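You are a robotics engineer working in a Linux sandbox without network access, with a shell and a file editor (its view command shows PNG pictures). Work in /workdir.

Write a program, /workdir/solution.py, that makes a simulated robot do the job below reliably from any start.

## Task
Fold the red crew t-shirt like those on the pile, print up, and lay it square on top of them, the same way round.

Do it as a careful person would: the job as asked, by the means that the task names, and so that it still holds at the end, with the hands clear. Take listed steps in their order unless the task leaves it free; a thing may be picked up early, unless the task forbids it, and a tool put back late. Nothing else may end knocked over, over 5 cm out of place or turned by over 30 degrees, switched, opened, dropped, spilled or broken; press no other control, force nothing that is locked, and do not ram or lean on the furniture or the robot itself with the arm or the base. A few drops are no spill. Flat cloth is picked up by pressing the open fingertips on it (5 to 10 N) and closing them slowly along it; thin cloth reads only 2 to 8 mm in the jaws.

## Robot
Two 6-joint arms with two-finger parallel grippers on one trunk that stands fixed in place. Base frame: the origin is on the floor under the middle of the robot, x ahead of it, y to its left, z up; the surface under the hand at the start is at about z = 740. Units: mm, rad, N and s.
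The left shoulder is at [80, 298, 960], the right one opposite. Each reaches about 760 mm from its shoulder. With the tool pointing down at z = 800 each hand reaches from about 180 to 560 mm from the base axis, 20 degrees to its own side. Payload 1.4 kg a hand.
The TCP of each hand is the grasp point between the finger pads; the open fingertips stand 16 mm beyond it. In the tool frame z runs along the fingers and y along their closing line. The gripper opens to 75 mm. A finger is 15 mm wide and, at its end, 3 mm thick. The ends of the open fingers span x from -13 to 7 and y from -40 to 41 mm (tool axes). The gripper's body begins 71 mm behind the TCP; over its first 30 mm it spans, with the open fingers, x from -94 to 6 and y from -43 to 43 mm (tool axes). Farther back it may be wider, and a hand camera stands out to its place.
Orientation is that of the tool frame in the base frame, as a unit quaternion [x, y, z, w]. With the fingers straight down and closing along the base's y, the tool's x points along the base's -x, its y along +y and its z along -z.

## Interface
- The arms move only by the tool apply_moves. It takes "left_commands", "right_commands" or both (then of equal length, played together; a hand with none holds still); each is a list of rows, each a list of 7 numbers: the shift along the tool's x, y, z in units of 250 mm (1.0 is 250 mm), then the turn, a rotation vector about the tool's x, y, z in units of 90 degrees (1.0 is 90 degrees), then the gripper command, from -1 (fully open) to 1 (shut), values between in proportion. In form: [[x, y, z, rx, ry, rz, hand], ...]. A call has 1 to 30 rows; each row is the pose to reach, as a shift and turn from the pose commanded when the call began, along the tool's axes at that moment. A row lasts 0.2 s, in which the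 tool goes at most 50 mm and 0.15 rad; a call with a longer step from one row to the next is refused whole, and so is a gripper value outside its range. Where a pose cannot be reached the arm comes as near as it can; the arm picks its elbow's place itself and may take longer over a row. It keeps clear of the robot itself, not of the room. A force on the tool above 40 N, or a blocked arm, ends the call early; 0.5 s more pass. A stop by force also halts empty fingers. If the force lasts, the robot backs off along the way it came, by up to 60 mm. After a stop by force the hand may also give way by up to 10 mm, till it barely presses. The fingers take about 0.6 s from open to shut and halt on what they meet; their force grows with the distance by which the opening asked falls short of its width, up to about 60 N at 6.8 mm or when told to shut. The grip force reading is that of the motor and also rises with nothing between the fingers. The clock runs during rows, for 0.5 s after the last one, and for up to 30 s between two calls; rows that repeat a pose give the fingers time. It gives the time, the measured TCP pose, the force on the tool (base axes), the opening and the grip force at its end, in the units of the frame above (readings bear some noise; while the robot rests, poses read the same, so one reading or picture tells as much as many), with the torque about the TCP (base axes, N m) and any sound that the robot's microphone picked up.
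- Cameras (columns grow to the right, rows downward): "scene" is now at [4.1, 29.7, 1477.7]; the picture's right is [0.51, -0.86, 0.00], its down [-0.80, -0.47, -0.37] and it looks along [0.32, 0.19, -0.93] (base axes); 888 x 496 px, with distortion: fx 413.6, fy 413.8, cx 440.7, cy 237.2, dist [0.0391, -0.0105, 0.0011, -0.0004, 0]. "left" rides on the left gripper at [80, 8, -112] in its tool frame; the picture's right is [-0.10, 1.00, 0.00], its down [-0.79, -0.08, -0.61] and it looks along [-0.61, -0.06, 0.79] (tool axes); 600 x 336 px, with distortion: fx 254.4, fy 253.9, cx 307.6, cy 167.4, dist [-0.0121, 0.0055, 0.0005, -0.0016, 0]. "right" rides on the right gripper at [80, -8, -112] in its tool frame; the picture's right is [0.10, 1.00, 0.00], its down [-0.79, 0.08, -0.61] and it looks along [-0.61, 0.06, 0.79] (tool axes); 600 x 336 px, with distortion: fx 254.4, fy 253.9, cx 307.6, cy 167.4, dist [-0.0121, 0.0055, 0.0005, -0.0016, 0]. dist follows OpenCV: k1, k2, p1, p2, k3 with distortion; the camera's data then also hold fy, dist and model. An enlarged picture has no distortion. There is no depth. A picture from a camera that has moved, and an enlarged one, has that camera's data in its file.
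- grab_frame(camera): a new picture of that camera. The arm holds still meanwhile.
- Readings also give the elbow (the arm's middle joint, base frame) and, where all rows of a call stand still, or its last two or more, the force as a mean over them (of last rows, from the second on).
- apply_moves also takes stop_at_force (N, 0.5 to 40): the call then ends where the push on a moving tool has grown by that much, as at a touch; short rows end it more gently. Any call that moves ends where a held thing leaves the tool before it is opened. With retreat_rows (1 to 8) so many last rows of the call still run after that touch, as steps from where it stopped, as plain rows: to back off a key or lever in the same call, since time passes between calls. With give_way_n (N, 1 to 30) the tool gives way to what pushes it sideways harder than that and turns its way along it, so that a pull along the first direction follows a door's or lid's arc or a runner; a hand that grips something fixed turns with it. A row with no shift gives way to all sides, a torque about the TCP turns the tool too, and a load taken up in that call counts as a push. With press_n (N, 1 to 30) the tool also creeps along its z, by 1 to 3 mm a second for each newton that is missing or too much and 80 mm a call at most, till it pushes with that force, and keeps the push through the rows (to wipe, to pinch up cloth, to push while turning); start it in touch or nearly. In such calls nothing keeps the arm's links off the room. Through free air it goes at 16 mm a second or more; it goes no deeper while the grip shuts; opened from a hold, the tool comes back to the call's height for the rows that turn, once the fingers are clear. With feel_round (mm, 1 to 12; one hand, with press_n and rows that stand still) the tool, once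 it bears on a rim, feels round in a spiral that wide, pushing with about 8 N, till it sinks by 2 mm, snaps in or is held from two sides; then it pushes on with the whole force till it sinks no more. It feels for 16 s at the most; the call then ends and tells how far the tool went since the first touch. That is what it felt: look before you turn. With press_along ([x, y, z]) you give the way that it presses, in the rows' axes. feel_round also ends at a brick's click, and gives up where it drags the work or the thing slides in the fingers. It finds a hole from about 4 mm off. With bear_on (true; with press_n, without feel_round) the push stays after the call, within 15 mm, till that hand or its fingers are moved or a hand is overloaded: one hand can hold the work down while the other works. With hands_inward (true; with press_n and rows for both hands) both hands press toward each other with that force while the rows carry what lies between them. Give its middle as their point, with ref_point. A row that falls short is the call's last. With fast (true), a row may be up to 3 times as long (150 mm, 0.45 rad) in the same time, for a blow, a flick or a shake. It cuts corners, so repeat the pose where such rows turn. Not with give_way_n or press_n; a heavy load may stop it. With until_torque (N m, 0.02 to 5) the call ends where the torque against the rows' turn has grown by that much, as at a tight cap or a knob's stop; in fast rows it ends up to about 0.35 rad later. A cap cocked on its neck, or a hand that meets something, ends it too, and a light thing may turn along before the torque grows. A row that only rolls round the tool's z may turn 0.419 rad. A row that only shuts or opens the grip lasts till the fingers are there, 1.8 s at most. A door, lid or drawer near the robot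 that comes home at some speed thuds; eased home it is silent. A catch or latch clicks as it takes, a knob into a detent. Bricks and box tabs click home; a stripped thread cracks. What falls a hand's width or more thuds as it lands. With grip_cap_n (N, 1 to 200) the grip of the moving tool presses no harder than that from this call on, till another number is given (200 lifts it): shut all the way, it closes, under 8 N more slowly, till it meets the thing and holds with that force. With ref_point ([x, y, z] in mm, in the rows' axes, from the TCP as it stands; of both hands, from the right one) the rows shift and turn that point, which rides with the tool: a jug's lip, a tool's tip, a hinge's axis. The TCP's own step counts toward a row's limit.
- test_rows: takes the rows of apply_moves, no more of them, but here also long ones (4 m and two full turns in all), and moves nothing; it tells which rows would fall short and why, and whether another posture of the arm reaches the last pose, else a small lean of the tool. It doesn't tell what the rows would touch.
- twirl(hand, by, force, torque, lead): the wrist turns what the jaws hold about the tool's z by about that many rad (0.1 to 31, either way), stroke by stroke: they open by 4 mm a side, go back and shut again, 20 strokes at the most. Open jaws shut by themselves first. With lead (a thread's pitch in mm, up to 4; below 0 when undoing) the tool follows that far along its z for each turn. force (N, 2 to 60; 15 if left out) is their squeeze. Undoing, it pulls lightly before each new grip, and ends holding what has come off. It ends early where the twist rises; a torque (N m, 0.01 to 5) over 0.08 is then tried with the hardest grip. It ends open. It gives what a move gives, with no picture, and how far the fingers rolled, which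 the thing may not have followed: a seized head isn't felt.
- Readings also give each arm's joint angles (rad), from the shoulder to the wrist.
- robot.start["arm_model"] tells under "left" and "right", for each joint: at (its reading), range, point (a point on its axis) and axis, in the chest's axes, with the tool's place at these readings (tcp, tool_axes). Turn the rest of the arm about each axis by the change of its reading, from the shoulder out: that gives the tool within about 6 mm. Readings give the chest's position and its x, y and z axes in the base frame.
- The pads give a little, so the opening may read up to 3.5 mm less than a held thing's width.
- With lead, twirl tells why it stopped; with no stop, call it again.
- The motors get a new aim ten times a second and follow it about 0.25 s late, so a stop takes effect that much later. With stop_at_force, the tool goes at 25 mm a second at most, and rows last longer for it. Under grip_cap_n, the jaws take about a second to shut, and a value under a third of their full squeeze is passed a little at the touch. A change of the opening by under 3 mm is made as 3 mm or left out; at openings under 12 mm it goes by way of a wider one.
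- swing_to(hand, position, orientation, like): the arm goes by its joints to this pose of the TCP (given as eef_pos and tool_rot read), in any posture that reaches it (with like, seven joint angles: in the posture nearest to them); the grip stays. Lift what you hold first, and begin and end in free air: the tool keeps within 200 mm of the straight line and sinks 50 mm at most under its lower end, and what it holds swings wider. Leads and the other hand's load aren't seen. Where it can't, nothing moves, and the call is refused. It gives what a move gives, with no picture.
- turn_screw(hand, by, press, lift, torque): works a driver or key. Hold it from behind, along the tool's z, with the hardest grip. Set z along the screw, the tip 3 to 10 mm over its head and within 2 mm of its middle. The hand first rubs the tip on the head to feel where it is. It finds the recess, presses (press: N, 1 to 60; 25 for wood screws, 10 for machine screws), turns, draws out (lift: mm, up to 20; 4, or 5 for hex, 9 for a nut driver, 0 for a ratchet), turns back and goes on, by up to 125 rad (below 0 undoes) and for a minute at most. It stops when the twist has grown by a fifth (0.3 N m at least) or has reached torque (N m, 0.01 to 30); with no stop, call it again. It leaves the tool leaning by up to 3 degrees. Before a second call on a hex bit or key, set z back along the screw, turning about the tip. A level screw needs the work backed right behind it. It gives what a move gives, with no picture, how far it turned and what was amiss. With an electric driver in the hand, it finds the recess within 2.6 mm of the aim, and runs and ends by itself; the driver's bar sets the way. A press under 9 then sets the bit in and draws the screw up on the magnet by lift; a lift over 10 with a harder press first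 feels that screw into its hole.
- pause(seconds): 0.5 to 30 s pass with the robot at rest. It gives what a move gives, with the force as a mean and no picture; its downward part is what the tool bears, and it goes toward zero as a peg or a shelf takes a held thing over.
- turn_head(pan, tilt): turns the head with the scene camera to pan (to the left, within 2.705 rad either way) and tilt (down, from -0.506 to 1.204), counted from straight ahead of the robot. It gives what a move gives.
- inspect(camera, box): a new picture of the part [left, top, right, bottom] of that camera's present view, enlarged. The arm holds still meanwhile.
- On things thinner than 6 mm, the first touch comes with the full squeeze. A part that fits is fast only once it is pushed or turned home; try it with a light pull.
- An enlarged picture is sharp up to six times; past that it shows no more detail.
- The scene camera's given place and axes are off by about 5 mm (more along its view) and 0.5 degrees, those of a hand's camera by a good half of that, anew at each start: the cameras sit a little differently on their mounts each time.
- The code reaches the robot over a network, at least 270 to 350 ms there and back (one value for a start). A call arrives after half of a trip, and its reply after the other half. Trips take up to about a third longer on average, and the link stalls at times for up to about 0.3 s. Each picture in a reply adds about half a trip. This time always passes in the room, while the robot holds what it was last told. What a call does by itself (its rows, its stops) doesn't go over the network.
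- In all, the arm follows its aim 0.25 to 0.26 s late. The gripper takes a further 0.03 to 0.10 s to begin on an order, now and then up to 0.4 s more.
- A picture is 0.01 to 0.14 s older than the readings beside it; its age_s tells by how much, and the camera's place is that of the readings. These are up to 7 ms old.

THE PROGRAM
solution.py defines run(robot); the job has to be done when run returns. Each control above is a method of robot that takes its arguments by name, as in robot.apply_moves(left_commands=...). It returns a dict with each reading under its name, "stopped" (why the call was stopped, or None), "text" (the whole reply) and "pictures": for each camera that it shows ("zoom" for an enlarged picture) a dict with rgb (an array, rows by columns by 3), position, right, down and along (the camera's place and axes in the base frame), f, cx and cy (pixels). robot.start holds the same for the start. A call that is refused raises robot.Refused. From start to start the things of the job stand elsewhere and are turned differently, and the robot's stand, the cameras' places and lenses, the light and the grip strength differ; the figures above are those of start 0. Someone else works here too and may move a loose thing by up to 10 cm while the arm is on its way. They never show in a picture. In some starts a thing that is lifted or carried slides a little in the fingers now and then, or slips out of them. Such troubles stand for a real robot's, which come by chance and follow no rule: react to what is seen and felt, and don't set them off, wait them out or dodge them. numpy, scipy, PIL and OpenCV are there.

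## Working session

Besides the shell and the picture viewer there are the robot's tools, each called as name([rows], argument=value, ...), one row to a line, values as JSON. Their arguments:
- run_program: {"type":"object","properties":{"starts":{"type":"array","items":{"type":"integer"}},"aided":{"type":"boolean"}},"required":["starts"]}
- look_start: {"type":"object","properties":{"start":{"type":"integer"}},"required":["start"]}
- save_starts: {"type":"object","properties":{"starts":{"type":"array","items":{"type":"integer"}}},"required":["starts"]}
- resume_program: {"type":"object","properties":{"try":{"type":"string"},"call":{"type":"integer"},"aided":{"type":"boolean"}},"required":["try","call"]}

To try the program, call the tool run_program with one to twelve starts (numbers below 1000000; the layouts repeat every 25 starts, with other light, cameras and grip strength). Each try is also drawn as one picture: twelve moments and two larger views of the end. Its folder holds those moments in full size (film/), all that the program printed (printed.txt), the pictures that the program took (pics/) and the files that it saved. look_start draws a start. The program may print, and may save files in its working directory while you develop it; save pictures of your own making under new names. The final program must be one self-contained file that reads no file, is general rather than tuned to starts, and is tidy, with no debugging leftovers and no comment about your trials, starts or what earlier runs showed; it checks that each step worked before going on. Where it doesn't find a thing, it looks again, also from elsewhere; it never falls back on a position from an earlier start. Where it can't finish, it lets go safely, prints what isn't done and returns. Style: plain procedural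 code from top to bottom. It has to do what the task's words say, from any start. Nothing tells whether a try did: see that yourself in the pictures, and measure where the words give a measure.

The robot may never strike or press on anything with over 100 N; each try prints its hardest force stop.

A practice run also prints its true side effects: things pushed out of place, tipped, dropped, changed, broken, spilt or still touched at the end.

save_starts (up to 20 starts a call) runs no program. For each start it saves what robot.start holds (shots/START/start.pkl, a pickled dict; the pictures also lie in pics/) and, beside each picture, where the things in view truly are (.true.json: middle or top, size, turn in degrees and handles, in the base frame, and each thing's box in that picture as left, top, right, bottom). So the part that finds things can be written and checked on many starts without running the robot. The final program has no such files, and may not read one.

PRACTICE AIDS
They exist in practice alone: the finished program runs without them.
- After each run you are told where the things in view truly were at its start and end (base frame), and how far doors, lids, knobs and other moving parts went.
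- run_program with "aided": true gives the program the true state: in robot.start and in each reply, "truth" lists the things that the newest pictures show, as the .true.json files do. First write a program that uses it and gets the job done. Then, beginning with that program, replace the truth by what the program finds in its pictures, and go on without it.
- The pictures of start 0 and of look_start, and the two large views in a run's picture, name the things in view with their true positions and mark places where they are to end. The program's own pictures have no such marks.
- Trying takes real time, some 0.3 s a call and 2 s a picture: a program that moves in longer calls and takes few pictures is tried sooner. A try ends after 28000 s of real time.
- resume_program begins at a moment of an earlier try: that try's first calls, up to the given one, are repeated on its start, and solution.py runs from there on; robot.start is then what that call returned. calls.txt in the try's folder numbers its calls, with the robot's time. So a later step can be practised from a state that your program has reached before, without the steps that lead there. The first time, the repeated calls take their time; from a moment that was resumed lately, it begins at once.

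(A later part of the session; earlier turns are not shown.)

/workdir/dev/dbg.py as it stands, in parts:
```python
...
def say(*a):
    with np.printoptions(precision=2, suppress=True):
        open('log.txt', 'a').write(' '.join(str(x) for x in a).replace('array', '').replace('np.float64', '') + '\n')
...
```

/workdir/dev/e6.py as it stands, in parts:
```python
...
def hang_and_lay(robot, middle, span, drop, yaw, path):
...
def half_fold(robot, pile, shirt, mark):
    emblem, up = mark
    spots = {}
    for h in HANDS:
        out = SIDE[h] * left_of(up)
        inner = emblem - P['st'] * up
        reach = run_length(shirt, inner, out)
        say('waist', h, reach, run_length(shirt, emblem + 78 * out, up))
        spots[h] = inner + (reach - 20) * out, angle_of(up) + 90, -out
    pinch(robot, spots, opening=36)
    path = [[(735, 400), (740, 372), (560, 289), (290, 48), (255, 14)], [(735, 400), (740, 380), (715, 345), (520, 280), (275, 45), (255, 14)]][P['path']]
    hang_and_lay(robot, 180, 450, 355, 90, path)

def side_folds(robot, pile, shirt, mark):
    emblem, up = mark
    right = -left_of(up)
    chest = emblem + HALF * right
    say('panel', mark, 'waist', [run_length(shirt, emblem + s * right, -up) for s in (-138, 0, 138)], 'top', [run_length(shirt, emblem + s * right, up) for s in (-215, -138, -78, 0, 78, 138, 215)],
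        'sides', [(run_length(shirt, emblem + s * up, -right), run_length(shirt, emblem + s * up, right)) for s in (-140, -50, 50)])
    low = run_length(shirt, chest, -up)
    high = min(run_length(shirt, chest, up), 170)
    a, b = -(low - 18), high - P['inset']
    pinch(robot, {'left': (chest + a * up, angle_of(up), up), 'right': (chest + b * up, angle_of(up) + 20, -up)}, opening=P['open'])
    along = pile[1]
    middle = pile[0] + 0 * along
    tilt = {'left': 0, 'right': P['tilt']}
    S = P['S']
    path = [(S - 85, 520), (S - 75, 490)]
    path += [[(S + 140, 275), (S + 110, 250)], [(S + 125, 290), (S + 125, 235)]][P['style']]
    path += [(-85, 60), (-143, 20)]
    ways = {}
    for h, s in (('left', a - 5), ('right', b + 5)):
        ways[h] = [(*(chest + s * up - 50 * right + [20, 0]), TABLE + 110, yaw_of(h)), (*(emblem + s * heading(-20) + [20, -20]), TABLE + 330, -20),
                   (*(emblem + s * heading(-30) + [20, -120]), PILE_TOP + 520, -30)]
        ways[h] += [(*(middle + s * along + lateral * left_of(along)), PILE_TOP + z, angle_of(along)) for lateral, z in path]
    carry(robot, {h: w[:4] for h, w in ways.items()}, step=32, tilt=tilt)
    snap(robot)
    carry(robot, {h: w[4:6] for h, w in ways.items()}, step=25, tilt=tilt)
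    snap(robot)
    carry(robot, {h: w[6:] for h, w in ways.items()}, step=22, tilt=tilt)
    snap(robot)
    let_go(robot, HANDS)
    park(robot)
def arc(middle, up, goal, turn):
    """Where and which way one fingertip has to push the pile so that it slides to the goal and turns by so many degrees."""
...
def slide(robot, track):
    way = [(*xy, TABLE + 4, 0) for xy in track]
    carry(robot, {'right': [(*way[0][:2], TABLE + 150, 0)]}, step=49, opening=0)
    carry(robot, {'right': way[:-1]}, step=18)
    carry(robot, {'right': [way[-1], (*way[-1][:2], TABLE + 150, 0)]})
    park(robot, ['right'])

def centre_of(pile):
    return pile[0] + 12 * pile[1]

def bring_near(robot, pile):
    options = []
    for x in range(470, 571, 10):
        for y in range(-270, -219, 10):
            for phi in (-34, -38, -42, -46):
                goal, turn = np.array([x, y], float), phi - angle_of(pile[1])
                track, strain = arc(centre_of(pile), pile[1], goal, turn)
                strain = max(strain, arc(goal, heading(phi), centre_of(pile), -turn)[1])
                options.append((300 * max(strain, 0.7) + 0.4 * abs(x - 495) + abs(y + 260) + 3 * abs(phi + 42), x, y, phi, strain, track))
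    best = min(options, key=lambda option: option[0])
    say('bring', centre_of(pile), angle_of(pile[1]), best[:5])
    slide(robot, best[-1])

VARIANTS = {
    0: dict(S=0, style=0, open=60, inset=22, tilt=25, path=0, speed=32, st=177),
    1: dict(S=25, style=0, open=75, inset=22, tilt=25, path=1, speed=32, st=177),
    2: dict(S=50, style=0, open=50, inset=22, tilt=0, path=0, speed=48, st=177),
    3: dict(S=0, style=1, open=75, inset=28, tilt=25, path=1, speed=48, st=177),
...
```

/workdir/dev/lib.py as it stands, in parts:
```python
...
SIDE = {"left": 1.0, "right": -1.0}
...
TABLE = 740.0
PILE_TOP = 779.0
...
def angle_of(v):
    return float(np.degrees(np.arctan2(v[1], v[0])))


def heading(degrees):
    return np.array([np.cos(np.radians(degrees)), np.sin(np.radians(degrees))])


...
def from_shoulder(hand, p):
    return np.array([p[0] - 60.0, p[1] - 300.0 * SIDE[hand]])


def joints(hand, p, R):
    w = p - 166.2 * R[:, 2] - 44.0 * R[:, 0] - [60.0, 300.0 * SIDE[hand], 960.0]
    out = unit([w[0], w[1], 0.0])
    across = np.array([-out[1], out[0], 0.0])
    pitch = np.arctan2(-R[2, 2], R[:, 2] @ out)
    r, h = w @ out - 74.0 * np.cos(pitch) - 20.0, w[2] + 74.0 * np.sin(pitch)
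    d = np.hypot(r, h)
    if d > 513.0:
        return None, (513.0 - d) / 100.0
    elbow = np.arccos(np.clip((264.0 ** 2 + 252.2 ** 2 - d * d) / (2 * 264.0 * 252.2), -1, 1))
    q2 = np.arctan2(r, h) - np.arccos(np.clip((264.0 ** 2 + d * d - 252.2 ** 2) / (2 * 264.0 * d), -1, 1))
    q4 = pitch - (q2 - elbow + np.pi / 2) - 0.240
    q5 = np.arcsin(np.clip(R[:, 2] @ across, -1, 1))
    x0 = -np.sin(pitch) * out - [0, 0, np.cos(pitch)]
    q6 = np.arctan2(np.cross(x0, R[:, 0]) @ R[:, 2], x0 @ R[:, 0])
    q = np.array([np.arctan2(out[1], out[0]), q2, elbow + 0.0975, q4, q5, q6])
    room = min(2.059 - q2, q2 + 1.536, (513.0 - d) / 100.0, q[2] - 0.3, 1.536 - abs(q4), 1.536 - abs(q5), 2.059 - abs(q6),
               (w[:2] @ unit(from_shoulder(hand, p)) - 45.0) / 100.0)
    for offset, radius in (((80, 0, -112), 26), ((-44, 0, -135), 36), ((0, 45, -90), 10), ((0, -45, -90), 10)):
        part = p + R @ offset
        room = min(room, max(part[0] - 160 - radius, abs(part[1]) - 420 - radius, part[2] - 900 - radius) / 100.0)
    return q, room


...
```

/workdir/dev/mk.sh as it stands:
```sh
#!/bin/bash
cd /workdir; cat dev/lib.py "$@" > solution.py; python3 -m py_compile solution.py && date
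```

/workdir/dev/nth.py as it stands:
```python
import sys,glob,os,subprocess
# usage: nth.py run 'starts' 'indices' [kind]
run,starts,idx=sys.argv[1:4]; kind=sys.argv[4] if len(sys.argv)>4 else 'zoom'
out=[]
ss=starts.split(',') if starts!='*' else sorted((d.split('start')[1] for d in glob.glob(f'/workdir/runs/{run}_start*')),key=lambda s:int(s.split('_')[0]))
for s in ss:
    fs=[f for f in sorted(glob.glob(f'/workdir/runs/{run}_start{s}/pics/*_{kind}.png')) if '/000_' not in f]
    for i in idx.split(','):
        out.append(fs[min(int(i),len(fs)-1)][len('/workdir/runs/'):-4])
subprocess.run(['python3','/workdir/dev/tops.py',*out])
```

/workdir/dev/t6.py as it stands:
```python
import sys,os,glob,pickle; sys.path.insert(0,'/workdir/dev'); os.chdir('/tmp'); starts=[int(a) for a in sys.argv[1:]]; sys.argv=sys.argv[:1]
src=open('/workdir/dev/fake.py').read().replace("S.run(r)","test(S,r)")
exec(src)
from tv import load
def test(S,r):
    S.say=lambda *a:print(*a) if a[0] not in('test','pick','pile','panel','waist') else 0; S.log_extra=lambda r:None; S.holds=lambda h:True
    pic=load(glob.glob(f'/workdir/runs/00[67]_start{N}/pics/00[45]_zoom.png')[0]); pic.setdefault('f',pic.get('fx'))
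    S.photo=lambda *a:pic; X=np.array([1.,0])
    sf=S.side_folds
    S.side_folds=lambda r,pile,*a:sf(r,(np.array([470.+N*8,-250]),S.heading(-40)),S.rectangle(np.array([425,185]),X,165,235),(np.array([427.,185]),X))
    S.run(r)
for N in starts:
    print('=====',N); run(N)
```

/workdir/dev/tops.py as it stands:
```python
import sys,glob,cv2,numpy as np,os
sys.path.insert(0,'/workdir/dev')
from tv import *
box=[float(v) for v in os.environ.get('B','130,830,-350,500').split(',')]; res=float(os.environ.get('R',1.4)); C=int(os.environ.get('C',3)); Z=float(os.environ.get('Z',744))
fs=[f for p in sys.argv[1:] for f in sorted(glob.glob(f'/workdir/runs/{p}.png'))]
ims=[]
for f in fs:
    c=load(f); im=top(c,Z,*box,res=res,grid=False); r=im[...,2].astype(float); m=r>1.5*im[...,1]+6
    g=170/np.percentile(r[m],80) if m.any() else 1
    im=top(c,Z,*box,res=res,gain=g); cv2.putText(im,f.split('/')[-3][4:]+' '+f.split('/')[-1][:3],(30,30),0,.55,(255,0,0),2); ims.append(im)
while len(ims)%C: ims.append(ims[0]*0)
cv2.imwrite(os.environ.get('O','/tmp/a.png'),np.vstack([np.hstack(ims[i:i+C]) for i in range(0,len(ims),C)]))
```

```bash
cd /workdir; python3 - <<'E'
import re
s=open('dev/lib.py').read()
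s=s.replace("part[2] - 900 - radius) / 100.0)\n","part[2] - 900 - radius) / 100.0,\n                   (part[2] - radius - TABLE) / 100.0)\n")
open('dev/lib.py','w').write(s)
s=open('dev/e6.py').read()
s=s.replace("hang_and_lay(robot, 180, 450","hang_and_lay(robot, 200, 450").replace("(290, 48), (255, 14)","(295, 48), (260, 14)").replace("(275, 45), (255, 14)","(280, 45), (260, 14)")
s=s.replace("(chest + a * up, angle_of(up), up)","(chest + a * up, angle_of(up) - 20, up)")
s=s.replace("""TABLE + 330, -20),
                   (*(emblem + s * heading(-30) + [20, -120]), PILE_TOP + 520, -30)]""","""TABLE + 330, -20 - 20 * SIDE[h]),
                   (*(emblem + s * heading(-30) + [20, -120]), PILE_TOP + 520, -30 - 20 * SIDE[h])]""")
s=s.replace("PILE_TOP + z, angle_of(along)) for","PILE_TOP + z, angle_of(along) - 20 * SIDE[h]) for")
old=s[s.index("def bring_near"):s.index("VARIANTS")]
new='''def bring_near(robot, pile):
    options = []
    for x in range(470, 591, 10):
        for y in range(-360, -239, 10):
            for phi in (-30, -34, -38, -42, -46, -50):
                goal, turn = np.array([x, y], float), phi - angle_of(pile[1])
                corner = goal - 170 * heading(phi) - 143 * heading(phi + 90)
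                if corner[0] < 265 or np.linalg.norm(from_shoulder('left', corner)) > 660:
                    continue
                track, strain = arc(centre_of(pile), pile[1], goal, turn)
                strain = max(strain, arc(goal, heading(phi), centre_of(pile), -turn)[1])
                options.append((300 * max(strain, 0.8) + 0.4 * abs(x - 510) + 0.5 * abs(y + 290) + 3 * abs(phi + 42), x, y, phi, strain, track))
    best = min(options, key=lambda option: option[0])
    say('bring', centre_of(pile), angle_of(pile[1]), best[:5])
    slide(robot, best[-1])

'''
s=s.replace(old,new)
open('dev/e6.py','w').write(s)
s=open('dev/t6.py').read()
s=s.replace("np.array([470.+N*8,-250])","np.array([495.+N*6,-250-N*4])").replace("425,185","430,200").replace("427.,185","432.,200")
open('dev/t6.py','w').write(s)
E
dev/mk.sh dev/dbg.py dev/e6.py; python3 dev/t6.py 0 1 2 3 4 5 7 8 9 10 13 2>&1 | grep -E "=====|!! reach|bring|camera" | uniq | cut -c1-170 | head -70
```

```text
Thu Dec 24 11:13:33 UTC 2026
===== 0
bring [ 541.13303824 -342.45784868] 8.491272173587044 (289.0, 570, -240, -42, np.float64(0.7811641409126328))
  !! camera right [416.  -2. 758.]
  !! reach right (np.float64(-0.07505214529977139), array([528.,  37., 689.]), array([ 0.64633519,  1.42562876,  2.8066397 ,  0.64814631, -0.14728006,
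===== 1
bring [ 517.71833382 -486.25530573] -0.3960923033991861 (248.0, 530, -290, -42, np.float64(0.7046857325122236))
  !! camera right [416.  -2. 758.]
  !! reach right (np.float64(-0.07505214529977139), array([528.,  37., 689.]), array([ 0.64633519,  1.42562876,  2.8066397 ,  0.64814631, -0.14728006,
===== 2
  !! reach right (np.float64(0.017662440783471994), array([240., -68., 803.]), array([ 0.81861445,  0.73940398,  1.82667936,  1.12399117, -0.03080566,
bring [ 431.77162331 -342.87342433] 13.386722983172433 (np.float64(343.3251815821511), 490, -240, -42, np.float64(1.0344172719405038))
  !! camera right [416.  -2. 758.]
  !! reach right (np.float64(-0.07505214529977139), array([528.,  37., 689.]), array([ 0.64633519,  1.42562876,  2.8066397 ,  0.64814631, -0.14728006,
===== 3
bring [ 386.72091395 -482.32719153] 17.38000362434569 (244.0, 500, -290, -42, np.float64(0.7566300988721215))
  !! camera right [410.  -2. 759.]
  !! reach right (np.float64(-0.06737798750418847), array([522.,  36., 690.]), array([ 0.65300145,  1.38398545,  2.72347484,  0.60658372, -0.15048869,
===== 4
bring [ 444.61090025 -353.79757338] 0.03989430498626848 (259.0, 500, -260, -42, np.float64(0.7968067824381599))
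  !! camera right [417.  -3. 753.]
  !! reach right (np.float64(-0.12862498749167797), array([531.,  36., 687.]), array([ 0.64544101,  1.39289769,  2.72390764,  0.56746224, -0.15461348,
  !! reach right (np.float64(0.0027067024611505987), array([538.,  40., 705.]), array([ 0.64543494,  1.35486505,  2.7077258 ,  0.55312632, -0.1583498 ,
===== 5
bring [ 425.91380704 -439.38113119] 11.380592406706585 (240.0, 510, -290, -42, np.float64(0.7524698529747997))
  !! camera right [417.  -3. 753.]
  !! reach right (np.float64(-0.12862498749167797), array([531.,  36., 687.]), array([ 0.64544101,  1.39289769,  2.72390764,  0.56746224, -0.15461348,
  !! reach right (np.float64(0.0027067024611505987), array([538.,  40., 705.]), array([ 0.64543494,  1.35486505,  2.7077258 ,  0.55312632, -0.1583498 ,
===== 7
bring [ 456.92478545 -491.25440885] -6.517086950464383 (240.0, 510, -290, -42, np.float64(0.4413256600443327))
  !! camera right [410.  -2. 759.]
  !! reach right (np.float64(-0.06737798750418847), array([522.,  36., 690.]), array([ 0.65300145,  1.38398545,  2.72347484,  0.60658372, -0.15048869,
===== 8
  !! camera left [189. 168. 873.]
  !! camera left [189. 168. 871.]
  !! camera left [187. 169. 867.]
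  !! camera left [186. 171. 866.]
  !! reach left (np.float64(-0.0018236431794088049), array([254., 180., 746.]), array([-0.43717988,  0.50534489,  1.19100216,  0.44666677, -0.02549468,
  !! camera left [189. 168. 879.]
bring [ 482.98750557 -518.19297255] -6.18882906106791 (240.0, 510, -290, -42, np.float64(0.6937362069619389))
  !! camera right [416.  -2. 758.]
  !! reach right (np.float64(-0.07505214529977139), array([528.,  37., 689.]), array([ 0.64633519,  1.42562876,  2.8066397 ,  0.64814631, -0.14728006,
===== 9
  !! reach right (np.float64(0.015496790281363814), array([ 246., -113.,  805.]), array([ 0.69616322,  0.5528065 ,  1.55482249,  0.92330933, -0.0232277 ,
bring [ 511.35441226 -353.37671985] -2.922506092050134 (262.0, 540, -270, -42, np.float64(0.7828228419968235))
  !! camera right [416.  -2. 758.]
  !! reach right (np.float64(-0.07505214529977139), array([528.,  37., 689.]), array([ 0.64633519,  1.42562876,  2.8066397 ,  0.64814631, -0.14728006,
===== 10
  !! reach right (np.float64(0.01521585509394157), array([240., -61., 804.]), array([ 0.83271957,  0.75510833,  1.86031438,  1.14334048, -0.03095199,
bring [ 437.61389936 -318.03706524] 6.395409893585088 (np.float64(374.5241945455191), 490, -240, -42, np.float64(1.138413981818397))
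  !! camera right [416.  -2. 758.]
  !! reach right (np.float64(-0.07505214529977139), array([528.,  37., 689.]), array([ 0.64633519,  1.42562876,  2.8066397 ,  0.64814631, -0.14728006,
===== 13
bring [ 438.61083103 -399.2626315 ] -4.547500624588531 (240.0, 510, -290, -42, np.float64(0.6412644219879884))
  !! camera right [416.  -2. 758.]
  !! reach right (np.float64(-0.07505214529977139), array([528.,  37., 689.]), array([ 0.64633519,  1.42562876,  2.8066397 ,  0.64814631, -0.14728006,
```

run_program(starts=[0,1,2,3,4,5,6,7,8,9,10,13], aided=true)

```text
start 0: the program ran to its end; ended at 96 s after 40 calls; force stops 0; side effects: crew pile was pushed out of place; crew tee is still touched; picture: runs/009_start0/film.png
truly, at the start (base frame, mm): red crew t-shirt middle [478.0, 155.0, 757.0], its own corners (two of the hem, then the upper outer ends) [[236.0, 265.0, 742.0], [375.0, -86.0, 742.0], [610.0, -15.0, 766.0], [487.0, 338.0, 753.0]], the middle of its top edge [653.0, 185.0, 742.0], 45% lying open; folded crew t-shirt middle [536.0, -340.0, 769.0], turned -80.0 degrees; folded crew t-shirt middle [538.0, -327.0, 749.0], turned -83.0 degrees
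truly, at the end (base frame, mm): red crew t-shirt middle [415.0, 206.0, 763.0], its own corners (two of the hem, then the upper outer ends) [[565.0, 410.0, 742.0], [551.0, 62.0, 742.0], [462.0, 6.0, 741.0], [417.0, 429.0, 741.0]], the middle of its top edge [591.0, 196.0, 745.0], 41% lying open; folded crew t-shirt middle [571.0, -215.0, 769.0], turned -127.0 degrees; folded crew t-shirt middle [562.0, -215.0, 749.0], turned -124.0 degrees
Refused('row 1 steps farther than a row can; nothing moved')

start 1: the program ran to its end; ended at 133 s after 54 calls; force stops 0; side effects: none; picture: runs/009_start1/film.png
truly, at the start (base frame, mm): red crew t-shirt middle [481.0, 16.0, 757.0], its own corners (two of the hem, then the upper outer ends) [[251.0, 149.0, 742.0], [354.0, -213.0, 742.0], [595.0, -166.0, 766.0], [508.0, 197.0, 753.0]], the middle of its top edge [658.0, 28.0, 742.0], 45% lying open; folded crew t-shirt middle [527.0, -475.0, 769.0], turned -89.0 degrees; folded crew t-shirt middle [532.0, -471.0, 749.0], turned -92.0 degrees
truly, at the end (base frame, mm): red crew t-shirt middle [511.0, -487.0, 792.0], its own corners (two of the hem, then the upper outer ends) [[610.0, -464.0, 782.0], [596.0, -500.0, 785.0], [553.0, -475.0, 795.0], [570.0, -497.0, 780.0]], the middle of its top edge [719.0, -507.0, 781.0], 32% lying open

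start 2: the program ran to its end; ended at 142 s after 57 calls; force stops 0; side effects: none; picture: runs/009_start2/film.png
truly, at the start (base frame, mm): red crew t-shirt middle [415.0, 130.0, 757.0], its own corners (two of the hem, then the upper outer ends) [[194.0, 278.0, 742.0], [274.0, -91.0, 742.0], [517.0, -59.0, 766.0], [453.0, 309.0, 753.0]], the middle of its top edge [592.0, 131.0, 742.0], 45% lying open; folded crew t-shirt middle [433.0, -337.0, 769.0], turned -75.0 degrees; folded crew t-shirt middle [433.0, -330.0, 749.0], turned -78.0 degrees
truly, at the end (base frame, mm): red crew t-shirt middle [391.0, -367.0, 791.0], its own corners (two of the hem, then the upper outer ends) [[485.0, -341.0, 781.0], [527.0, -410.0, 785.0], [495.0, -340.0, 781.0], [417.0, -365.0, 780.0]], the middle of its top edge [577.0, -317.0, 781.0], 32% lying open; folded crew t-shirt middle [441.0, -352.0, 769.0], turned -81.0 degrees; folded crew t-shirt middle [438.0, -336.0, 749.0], turned -84.0 degrees

start 3: the program ran to its end; ended at 134 s after 54 calls; force stops 0; side effects: none; picture: runs/009_start3/film.png
truly, at the start (base frame, mm): red crew t-shirt middle [444.0, 7.0, 757.0], its own corners (two of the hem, then the upper outer ends) [[208.0, 130.0, 742.0], [327.0, -228.0, 742.0], [566.0, -170.0, 766.0], [463.0, 189.0, 753.0]], the middle of its top edge [620.0, 27.0, 742.0], 45% lying open; folded crew t-shirt middle [393.0, -484.0, 769.0], turned -72.0 degrees; folded crew t-shirt middle [393.0, -482.0, 749.0], turned -74.0 degrees
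truly, at the end (base frame, mm): red crew t-shirt middle [392.0, -529.0, 790.0], its own corners (two of the hem, then the upper outer ends) [[480.0, -517.0, 783.0], [540.0, -560.0, 782.0], [444.0, -490.0, 799.0], [461.0, -535.0, 780.0]], the middle of its top edge [567.0, -455.0, 781.0], 28% lying open; folded crew t-shirt middle [427.0, -478.0, 769.0], turned -73.0 degrees; folded crew t-shirt middle [421.0, -474.0, 749.0], turned -75.0 degrees

start 4: the program ran to its end; ended at 135 s after 54 calls; force stops 0; side effects: none; picture: runs/009_start4/film.png
truly, at the start (base frame, mm): red crew t-shirt middle [418.0, 141.0, 757.0], its own corners (two of the hem, then the upper outer ends) [[192.0, 282.0, 742.0], [284.0, -84.0, 742.0], [526.0, -45.0, 766.0], [450.0, 321.0, 753.0]], the middle of its top edge [595.0, 148.0, 742.0], 45% lying open; folded crew t-shirt middle [452.0, -348.0, 769.0], turned -88.0 degrees; folded crew t-shirt middle [458.0, -343.0, 749.0], turned -91.0 degrees
truly, at the end (base frame, mm): red crew t-shirt middle [388.0, -362.0, 792.0], its own corners (two of the hem, then the upper outer ends) [[368.0, -441.0, 781.0], [309.0, -290.0, 796.0], [468.0, -349.0, 792.0], [495.0, -400.0, 780.0]], the middle of its top edge [620.0, -388.0, 781.0], 31% lying open

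start 5: the program ran to its end; ended at 95 s after 41 calls; force stops 0; side effects: crew pile was pushed out of place; picture: runs/009_start5/film.png
truly, at the start (base frame, mm): red crew t-shirt middle [476.0, 36.0, 757.0], its own corners (two of the hem, then the upper outer ends) [[243.0, 166.0, 742.0], [352.0, -195.0, 742.0], [592.0, -145.0, 766.0], [499.0, 217.0, 753.0]], the middle of its top edge [652.0, 51.0, 742.0], 46% lying open; folded crew t-shirt middle [424.0, -433.0, 769.0], turned -77.0 degrees; folded crew t-shirt middle [425.0, -424.0, 749.0], turned -80.0 degrees
truly, at the end (base frame, mm): red crew t-shirt middle [420.0, 202.0, 748.0], its own corners (two of the hem, then the upper outer ends) [[604.0, 411.0, 742.0], [563.0, -52.0, 751.0], [465.0, -42.0, 741.0], [478.0, 427.0, 749.0]], the middle of its top edge [588.0, 237.0, 747.0], 46% lying open; folded crew t-shirt middle [509.0, -255.0, 769.0], turned -129.0 degrees; folded crew t-shirt middle [493.0, -257.0, 749.0], turned -126.0 degrees
Refused('row 1 steps farther than a row can; nothing moved')

start 6: the program ran to its end; ended at 130 s after 54 calls; force stops 0; side effects: crew tee is still touched; picture: runs/009_start6/film.png
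truly, at the start (base frame, mm): red crew t-shirt middle [414.0, 64.0, 757.0], its own corners (two of the hem, then the upper outer ends) [[189.0, 206.0, 742.0], [278.0, -161.0, 742.0], [521.0, -123.0, 766.0], [447.0, 244.0, 753.0]], the middle of its top edge [591.0, 70.0, 742.0], 46% lying open; folded crew t-shirt middle [359.0, -440.0, 769.0], turned -93.0 degrees; folded crew t-shirt middle [364.0, -440.0, 749.0], turned -95.0 degrees
truly, at the end (base frame, mm): red crew t-shirt middle [251.0, -422.0, 781.0], its own corners (two of the hem, then the upper outer ends) [[193.0, -489.0, 781.0], [94.0, -319.0, 742.0], [386.0, -443.0, 788.0], [330.0, -525.0, 780.0]], the middle of its top edge [480.0, -500.0, 781.0], 32% lying open; folded crew t-shirt middle [362.0, -441.0, 769.0], turned -104.0 degrees; folded crew t-shirt middle [364.0, -436.0, 749.0], turned -103.0 degrees

start 7: the program ran to its end; ended at 136 s after 54 calls; force stops 0; side effects: none; picture: runs/009_start7/film.png
truly, at the start (base frame, mm): red crew t-shirt middle [470.0, -24.0, 757.0], its own corners (two of the hem, then the upper outer ends) [[243.0, 115.0, 742.0], [337.0, -250.0, 742.0], [579.0, -209.0, 766.0], [501.0, 156.0, 753.0]], the middle of its top edge [647.0, -16.0, 742.0], 45% lying open; folded crew t-shirt middle [470.0, -487.0, 769.0], turned -96.0 degrees; folded crew t-shirt middle [475.0, -489.0, 749.0], turned -98.0 degrees
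truly, at the end (base frame, mm): red crew t-shirt middle [392.0, -481.0, 784.0], its own corners (two of the hem, then the upper outer ends) [[375.0, -485.0, 781.0], [295.0, -414.0, 765.0], [497.0, -467.0, 784.0], [502.0, -514.0, 780.0]], the middle of its top edge [627.0, -529.0, 781.0], 35% lying open; folded crew t-shirt middle [483.0, -483.0, 769.0], turned -95.0 degrees; folded crew t-shirt middle [486.0, -486.0, 749.0], turned -96.0 degrees

start 8: the program ran to its end; ended at 110 s after 46 calls; force stops 0; side effects: crew pile was pushed out of place; picture: runs/009_start8/film.png
truly, at the start (base frame, mm): red crew t-shirt middle [414.0, -40.0, 757.0], its own corners (two of the hem, then the upper outer ends) [[180.0, 86.0, 742.0], [294.0, -273.0, 742.0], [534.0, -219.0, 766.0], [434.0, 142.0, 753.0]], the middle of its top edge [590.0, -22.0, 742.0], 45% lying open; folded crew t-shirt middle [478.0, -509.0, 769.0], turned -95.0 degrees; folded crew t-shirt middle [483.0, -512.0, 749.0], turned -98.0 degrees
truly, at the end (base frame, mm): red crew t-shirt middle [417.0, 203.0, 749.0], its own corners (two of the hem, then the upper outer ends) [[587.0, 418.0, 742.0], [504.0, -11.0, 742.0], [497.0, 7.0, 753.0], [465.0, 440.0, 746.0]], the middle of its top edge [589.0, 246.0, 747.0], 45% lying open; folded crew t-shirt middle [498.0, -268.0, 769.0], turned -119.0 degrees; folded crew t-shirt middle [495.0, -276.0, 749.0], turned -120.0 degrees
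Refused('row 1 steps farther than a row can; nothing moved')

start 9: the program ran to its end; ended at 96 s after 38 calls; force stops 0; side effects: crew pile was pushed out of place; picture: runs/009_start9/film.png
truly, at the start (base frame, mm): red crew t-shirt middle [513.0, 157.0, 757.0], its own corners (two of the hem, then the upper outer ends) [[292.0, 305.0, 742.0], [372.0, -64.0, 742.0], [615.0, -32.0, 766.0], [551.0, 336.0, 753.0]], the middle of its top edge [690.0, 158.0, 742.0], 45% lying open; folded crew t-shirt middle [513.0, -342.0, 769.0], turned -91.0 degrees; folded crew t-shirt middle [519.0, -341.0, 749.0], turned -94.0 degrees
truly, at the end (base frame, mm): red crew t-shirt middle [413.0, 233.0, 747.0], its own corners (two of the hem, then the upper outer ends) [[575.0, 444.0, 743.0], [535.0, 10.0, 742.0], [464.0, -26.0, 746.0], [426.0, 470.0, 741.0]], the middle of its top edge [593.0, 258.0, 742.0], 50% lying open; folded crew t-shirt middle [550.0, -247.0, 769.0], turned -127.0 degrees; folded crew t-shirt middle [541.0, -249.0, 749.0], turned -124.0 degrees
Refused('row 1 steps farther than a row can; nothing moved')

start 10: the program ran to its end; ended at 136 s after 54 calls; force stops 0; side effects: none; picture: runs/009_start10/film.png
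truly, at the start (base frame, mm): red crew t-shirt middle [478.0, 133.0, 757.0], its own corners (two of the hem, then the upper outer ends) [[259.0, 284.0, 742.0], [334.0, -86.0, 742.0], [578.0, -58.0, 766.0], [518.0, 312.0, 753.0]], the middle of its top edge [655.0, 132.0, 742.0], 45% lying open; folded crew t-shirt middle [446.0, -322.0, 769.0], turned -82.0 degrees; folded crew t-shirt middle [448.0, -310.0, 749.0], turned -85.0 degrees
truly, at the end (base frame, mm): red crew t-shirt middle [365.0, -323.0, 788.0], its own corners (two of the hem, then the upper outer ends) [[409.0, -319.0, 785.0], [293.0, -259.0, 787.0], [466.0, -302.0, 790.0], [441.0, -357.0, 780.0]], the middle of its top edge [592.0, -315.0, 781.0], 33% lying open

start 13: the program ran to its end; ended at 134 s after 54 calls; force stops 0; side effects: none; picture: runs/009_start13/film.png
truly, at the start (base frame, mm): red crew t-shirt middle [466.0, 126.0, 757.0], its own corners (two of the hem, then the upper outer ends) [[281.0, 317.0, 742.0], [282.0, -60.0, 742.0], [526.0, -81.0, 766.0], [541.0, 293.0, 753.0]], the middle of its top edge [640.0, 89.0, 742.0], 46% lying open; folded crew t-shirt middle [438.0, -398.0, 769.0], turned -93.0 degrees; folded crew t-shirt middle [443.0, -399.0, 749.0], turned -96.0 degrees
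truly, at the end (base frame, mm): red crew t-shirt middle [428.0, -397.0, 790.0], its own corners (two of the hem, then the upper outer ends) [[570.0, -330.0, 781.0], [590.0, -479.0, 781.0], [464.0, -368.0, 786.0], [480.0, -399.0, 780.0]], the middle of its top edge [605.0, -412.0, 784.0], 30% lying open; folded crew t-shirt middle [456.0, -392.0, 769.0], turned -94.0 degrees; folded crew t-shirt middle [456.0, -397.0, 749.0], turned -97.0 degrees
```

```bash
cd /workdir; ls runs/009_start1/pics | grep png; cat runs/009_start1/log.txt | cut -c1-260; C=4 R=2 B=150,800,-200,560 python3 dev/nth.py 009 '*' 1; cp /tmp/a.png /tmp/b.png;  C=4 R=1.8 B=200,700,-150,560 python3 dev/nth.py 009 '*' 2
```

```text
000_left.png
000_right.png
000_scene.png
003_scene.png
004_zoom.png
013_scene.png
020_zoom.png
030_scene.png
037_zoom.png
043_zoom.png
054_scene.png
056_scene.png
058_scene.png
063_zoom.png
069_zoom.png
{'S': 25, 'style': 0, 'open': 75, 'inset': 22, 'tilt': 25, 'path': 1, 'speed': 32, 'st': 177, 'force': 7.0}
[3s/4] carry | l (118,558,999) e(-0,0,-1) F(-0,-4,-2) w74.9 g0 | r (119,-558,1001) e(1,-1,1) F(0,0,-2) w74.9 g0
   truth {centre: [481, 16, 757], top_z: 803, own_corners: [[251, 149, 742], [354, -213, 742], [595, -166, 766], [508, 197, 753]], lies_open: 0.45, neck: [658, 28, 742]}
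pile ((5.836816096038763), ([ 505.87, -486.05]), ([ 1.  , -0.01]), (136.47826086956525), (167.5), ([1.  , 0.01]))
pinch {'right': (([ 378., -220.]), 3, (3, 0)), 'left': (([330., 231.]), 3, (3, 0))}
[9s/12] carry | l (327,230,894) e(-0,-0,4) F(-4,1,-1) w46.1 g0 | r (373,-220,892) e(-2,-0,2) F(-1,-1,-0) w46.1 g0
[10s/16] hover | l (330,229,820) e(3,-2,4) F(3,0,-0) w46.1 g0 | r (377,-218,820) e(2,1,5) F(1,0,1) w46.1 g0
[12s/65] touched | l (325,230,759) e(5,-3,7) F(-1,1,5) w46.1 g0 | r (376,-217,766) e(9,5,16) F(1,-0,6) w45.8 g0
[15s/140] closed | l (323,228,758) e(6,-6,9) F(-2,0,4) w3.4 g58 | r (374,-210,764) e(9,12,15) F(0,1,6) w2.6 g59
[16s/170] raised | l (327,228,775) e(0,-3,1) F(2,-1,-2) w3.4 g58 | r (372,-213,775) e(-2,6,0) F(-1,0,-2) w2.6 g58
[20s/258] carry | l (683,271,1212) e(-1,-2,-7) F(7,-1,3) w3.1 g58 | r (683,-156,1213) e(-1,-0,-6) F(-2,-0,-0) w2.6 g58
   truth {centre: [713, 115, 992], top_z: 1238, own_corners: [[689, 243, 974], [689, -161, 1181], [701, -111, 741], [747, 323, 913]], lies_open: 0.13, neck: [732, 226, 749]}
[26s/401] carry | l (240,270,772) e(3,-2,2) F(-2,1,2) w3.1 g58 | r (238,-145,773) e(1,3,3) F(-2,-2,1) w2.6 g58
[29s/469] carry | l (239,271,830) e(-0,-1,2) F(4,-1,0) w30.2 g0 | r (241,-144,831) e(2,2,3) F(2,2,-0) w29.5 g0
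[29s/469] released | l (239,271,830) e(-0,-1,2) F(4,-1,0) w30.2 g0 | r (241,-144,831) e(2,2,3) F(2,2,-0) w29.5 g0
[33s/484] carry | l (119,558,1000) e(1,0,-0) F(1,2,2) w30.2 g0 | r (116,-557,999) e(-2,0,-1) F(0,1,-1) w29.5 g0
   truth {centre: [456, 120, 748], top_z: 784, own_corners: [[336, 254, 742], [205, -176, 713], [683, -111, 756], [495, 310, 741]], lies_open: 0.63, neck: [700, 204, 741]}
waist left 198.0 94.0
waist right 243.0 126.0
pinch {'left': (([345., 282.]), 110, (110, 0)), 'right': (([482., -94.]), 110, (110, 0))}
[38s/492] carry | l (342,278,894) e(-4,-1,4) F(-2,0,0) w36.2 g0 | r (485,-97,896) e(2,0,6) F(-8,-5,-2) w35.5 g0
[40s/495] hover | l (346,277,821) e(0,-3,6) F(-0,1,2) w36.2 g0 | r (486,-94,825) e(3,3,7) F(3,0,2) w35.5 g0
[42s/526] touched | l (346,277,762) e(8,-3,11) F(-3,1,7) w36.2 g0 | r (480,-96,758) e(7,5,15) F(-6,-3,4) w35.5 g0
[44s/586] closed | l (350,277,762) e(12,-4,11) F(-0,1,5) w1.9 g58 | r (479,-98,758) e(12,7,26) F(-1,-1,8) w2.9 g58
[46s/617] raised | l (345,277,776) e(-1,-2,2) F(3,-0,-3) w1.9 g58 | r (482,-97,775) e(-1,-0,-2) F(-6,-3,-2) w2.9 g58
[50s/718] carry | l (717,410,1140) e(-3,-9,-5) F(4,-1,2) w1.9 g58 | r (718,-22,1132) e(-3,11,-8) F(1,1,0) w2.6 g58
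   truth {centre: [722, 201, 970], top_z: 1150, own_corners: [[664, 405, 808], [680, -26, 844], [701, -56, 910], [716, 398, 880]], lies_open: 0.14, neck: [723, 186, 779]}
[56s/836] carry | l (264,418,774) e(4,-4,4) F(2,0,2) w1.9 g58 | r (265,-19,776) e(5,9,6) F(1,1,3) w2.6 g58
[59s/882] carry | l (260,416,830) e(-0,-6,-0) F(-0,-1,-1) w30.0 g0 | r (261,-28,831) e(1,0,1) F(0,-1,-2) w29.5 g0
[59s/882] released | l (260,416,830) e(-0,-6,-0) F(-0,-1,-1) w30.0 g0 | r (261,-28,831) e(1,0,1) F(0,-1,-2) w29.5 g0
[64s/887] carry | l (118,556,1000) e(-0,-2,-0) F(-1,-4,-3) w30.0 g0 | r (120,-556,998) e(1,1,-2) F(-1,4,-3) w29.5 g0
   truth {centre: [426, 202, 750], top_z: 781, own_corners: [[574, 423, 742], [521, -18, 742], [438, -48, 741], [511, 400, 747]], lies_open: 0.48, neck: [621, 191, 757]}
pile ((5.959825940778549), ([ 506.  , -486.06]), ([ 1.  , -0.01]), (136.34782608695653), (167.5), ([1.  , 0.01]))
bring [ 518.   -486.16] -0.4728196305175651 (248.0, 530, -290, -42, (0.7094619314359497))
[67s/894] carry | l (118,556,1000) e(-0,0,0) F(0,-2,-0) w30.0 g0 | r (500,-662,910) e(0,-1,6) F(-7,5,-2) w0.0 g29
[73s/905] carry | l (118,556,1000) e(0,0,0) F(-1,-1,1) w30.0 g0 | r (426,-393,766) e(-1,-11,6) F(3,-3,0) w0.0 g29
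[75s/910] carry | l (118,556,1000) e(-0,1,0) F(0,0,-1) w30.0 g0 | r (400,-412,906) e(-0,0,-0) F(-5,2,-2) w0.0 g29
[77s/913] carry | l (118,556,1000) e(0,1,0) F(-0,2,1) w30.0 g0 | r (118,-559,1000) e(-0,-2,0) F(0,4,-4) w0.0 g29
   truth {centre: [426, 202, 750], top_z: 781, own_corners: [[574, 423, 742], [521, -18, 742], [438, -48, 741], [511, 400, 747]], lies_open: 0.48, neck: [621, 191, 757]}
pile ((16.83932929173691), ([ 544.39, -295.83]), ([ 0.77, -0.64]), (149.0), (167.0), ([ 0.75, -0.66]))
panel (([436.46, 221.78]), ([ 1.  , -0.03])) waist [182.0, 186.0, 186.0] top [109.0, 143.0, 167.0, 197.0, 196.0, 163.0, 141.0] sides [(206.0, 255.0), (216.0, 303.0), (239.0, 280.0)]
pinch {'left': (([265.,  89.]), -22, (-22, 2)), 'right': (([573.,  80.]), 18, (18, 38))}
[82s/920] carry | l (276,91,891) e(-1,2,1) F(-4,4,-1) w74.4 g0 | r (563,73,893) e(-0,-0,8) F(-10,-8,-1) w74.6 g0
[84s/922] hover | l (263,90,819) e(1,0,4) F(1,0,1) w74.4 g0 | r (563,77,825) e(1,1,10) F(-8,-6,-0) w74.6 g0
[86s/954] touched | l (260,92,758) e(2,-3,7) F(-0,1,5) w74.4 g0 | r (561,79,758) e(16,13,36) F(-8,-8,6) w74.4 g0
[89s/1041] closed | l (259,92,758) e(4,-6,11) F(0,-0,8) w3.6 g42 | r (562,91,757) e(25,31,53) F(4,5,6) w4.1 g58
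[91s/1081] raised | l (261,90,774) e(-1,0,-0) F(3,-1,-2) w3.6 g42 | r (559,82,774) e(-2,6,0) F(-2,-3,-0) w4.1 g58
[100s/1357] carry | l (373,-215,1284) e(8,2,-12) F(4,-5,3) w3.6 g40 | r (601,-424,1293) e(-2,6,-4) F(4,0,4) w3.8 g58
   truth {centre: [502, -335, 1127], top_z: 1326, own_corners: [[485, -470, 1022], [567, -389, 1158], [506, -391, 1102], [547, -403, 846]], lies_open: 0.11, neck: [637, -458, 1214]}
[104s/1514] carry | l (507,-52,1065) e(1,-3,2) F(5,-3,2) w3.6 g41 | r (743,-253,1057) e(-4,6,1) F(-5,-0,-3) w3.8 g58
   truth {centre: [623, -179, 906], top_z: 1083, own_corners: [[629, -333, 798], [696, -221, 919], [641, -230, 865], [569, -339, 780]], lies_open: 0.16, neck: [794, -277, 969]}
   truth {centre: [562, -300, 769], size: [286, 372, 20], yaw: -131, tilt: 0, foot_top_z: [760, 779]}
   truth {centre: [552, -307, 749], size: [286, 372, 20], yaw: -129, tilt: 0, foot_top_z: [736, 762]}
[109s/1784] carry | l (323,-282,818) e(8,2,8) F(1,0,2) w3.6 g41 | r (556,-484,810) e(-1,12,-2) F(6,-1,-0) w3.8 g58
   truth {centre: [533, -290, 794], top_z: 826, own_corners: [[620, -343, 783], [584, -361, 787], [569, -311, 796], [569, -338, 780]], lies_open: 0.31, neck: [667, -449, 781]}
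   truth {centre: [552, -307, 749], size: [286, 372, 20], yaw: -129, tilt: 0, foot_top_z: [736, 762]}
   truth {centre: [562, -300, 769], size: [286, 372, 20], yaw: -131, tilt: 0, foot_top_z: [760, 779]}
[112s/1886] carry | l (309,-268,859) e(1,2,-5) F(2,-2,-1) w30.5 g0 | r (551,-489,872) e(2,4,1) F(-1,1,-1) w30.0 g0
[112s/1886] released | l (309,-268,859) e(1,2,-5) F(2,-2,-1) w30.5 g0 | r (551,-489,872) e(2,4,1) F(-1,1,-1) w30.0 g0
[118s/1894] carry | l (119,558,1000) e(1,0,-0) F(-0,-5,-3) w30.5 g0 | r (120,-556,999) e(2,1,-1) F(0,-2,0) w30.0 g0
   truth {centre: [534, -289, 793], top_z: 826, own_corners: [[620, -342, 783], [585, -358, 785], [570, -310, 796], [569, -338, 780]], lies_open: 0.32, neck: [668, -449, 781]}
[122s/1903] carry | l (119,558,1000) e(-0,0,0) F(-0,-1,-1) w30.5 g0 | r (598,-119,910) e(-2,1,8) F(8,2,1) w0.0 g0
[128s/2023] carry | l (119,558,1000) e(-0,1,0) F(0,-1,0) w30.5 g0 | r (445,-332,769) e(2,19,9) F(4,3,2) w0.0 g0
[130s/2039] carry | l (119,558,1000) e(-0,1,0) F(0,-1,-0) w30.5 g0 | r (440,-308,906) e(-3,3,-0) F(-2,0,-2) w0.0 g0
[132s/2042] carry | l (119,558,1000) e(-0,1,0) F(0,-1,-0) w30.5 g0 | r (118,-558,1000) e(-1,-1,0) F(-1,3,-1) w0.0 g0
   truth {centre: [511, -487, 792], top_z: 827, own_corners: [[610, -464, 782], [596, -500, 785], [553, -475, 795], [570, -497, 780]], lies_open: 0.32, neck: [719, -507, 781]}
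```

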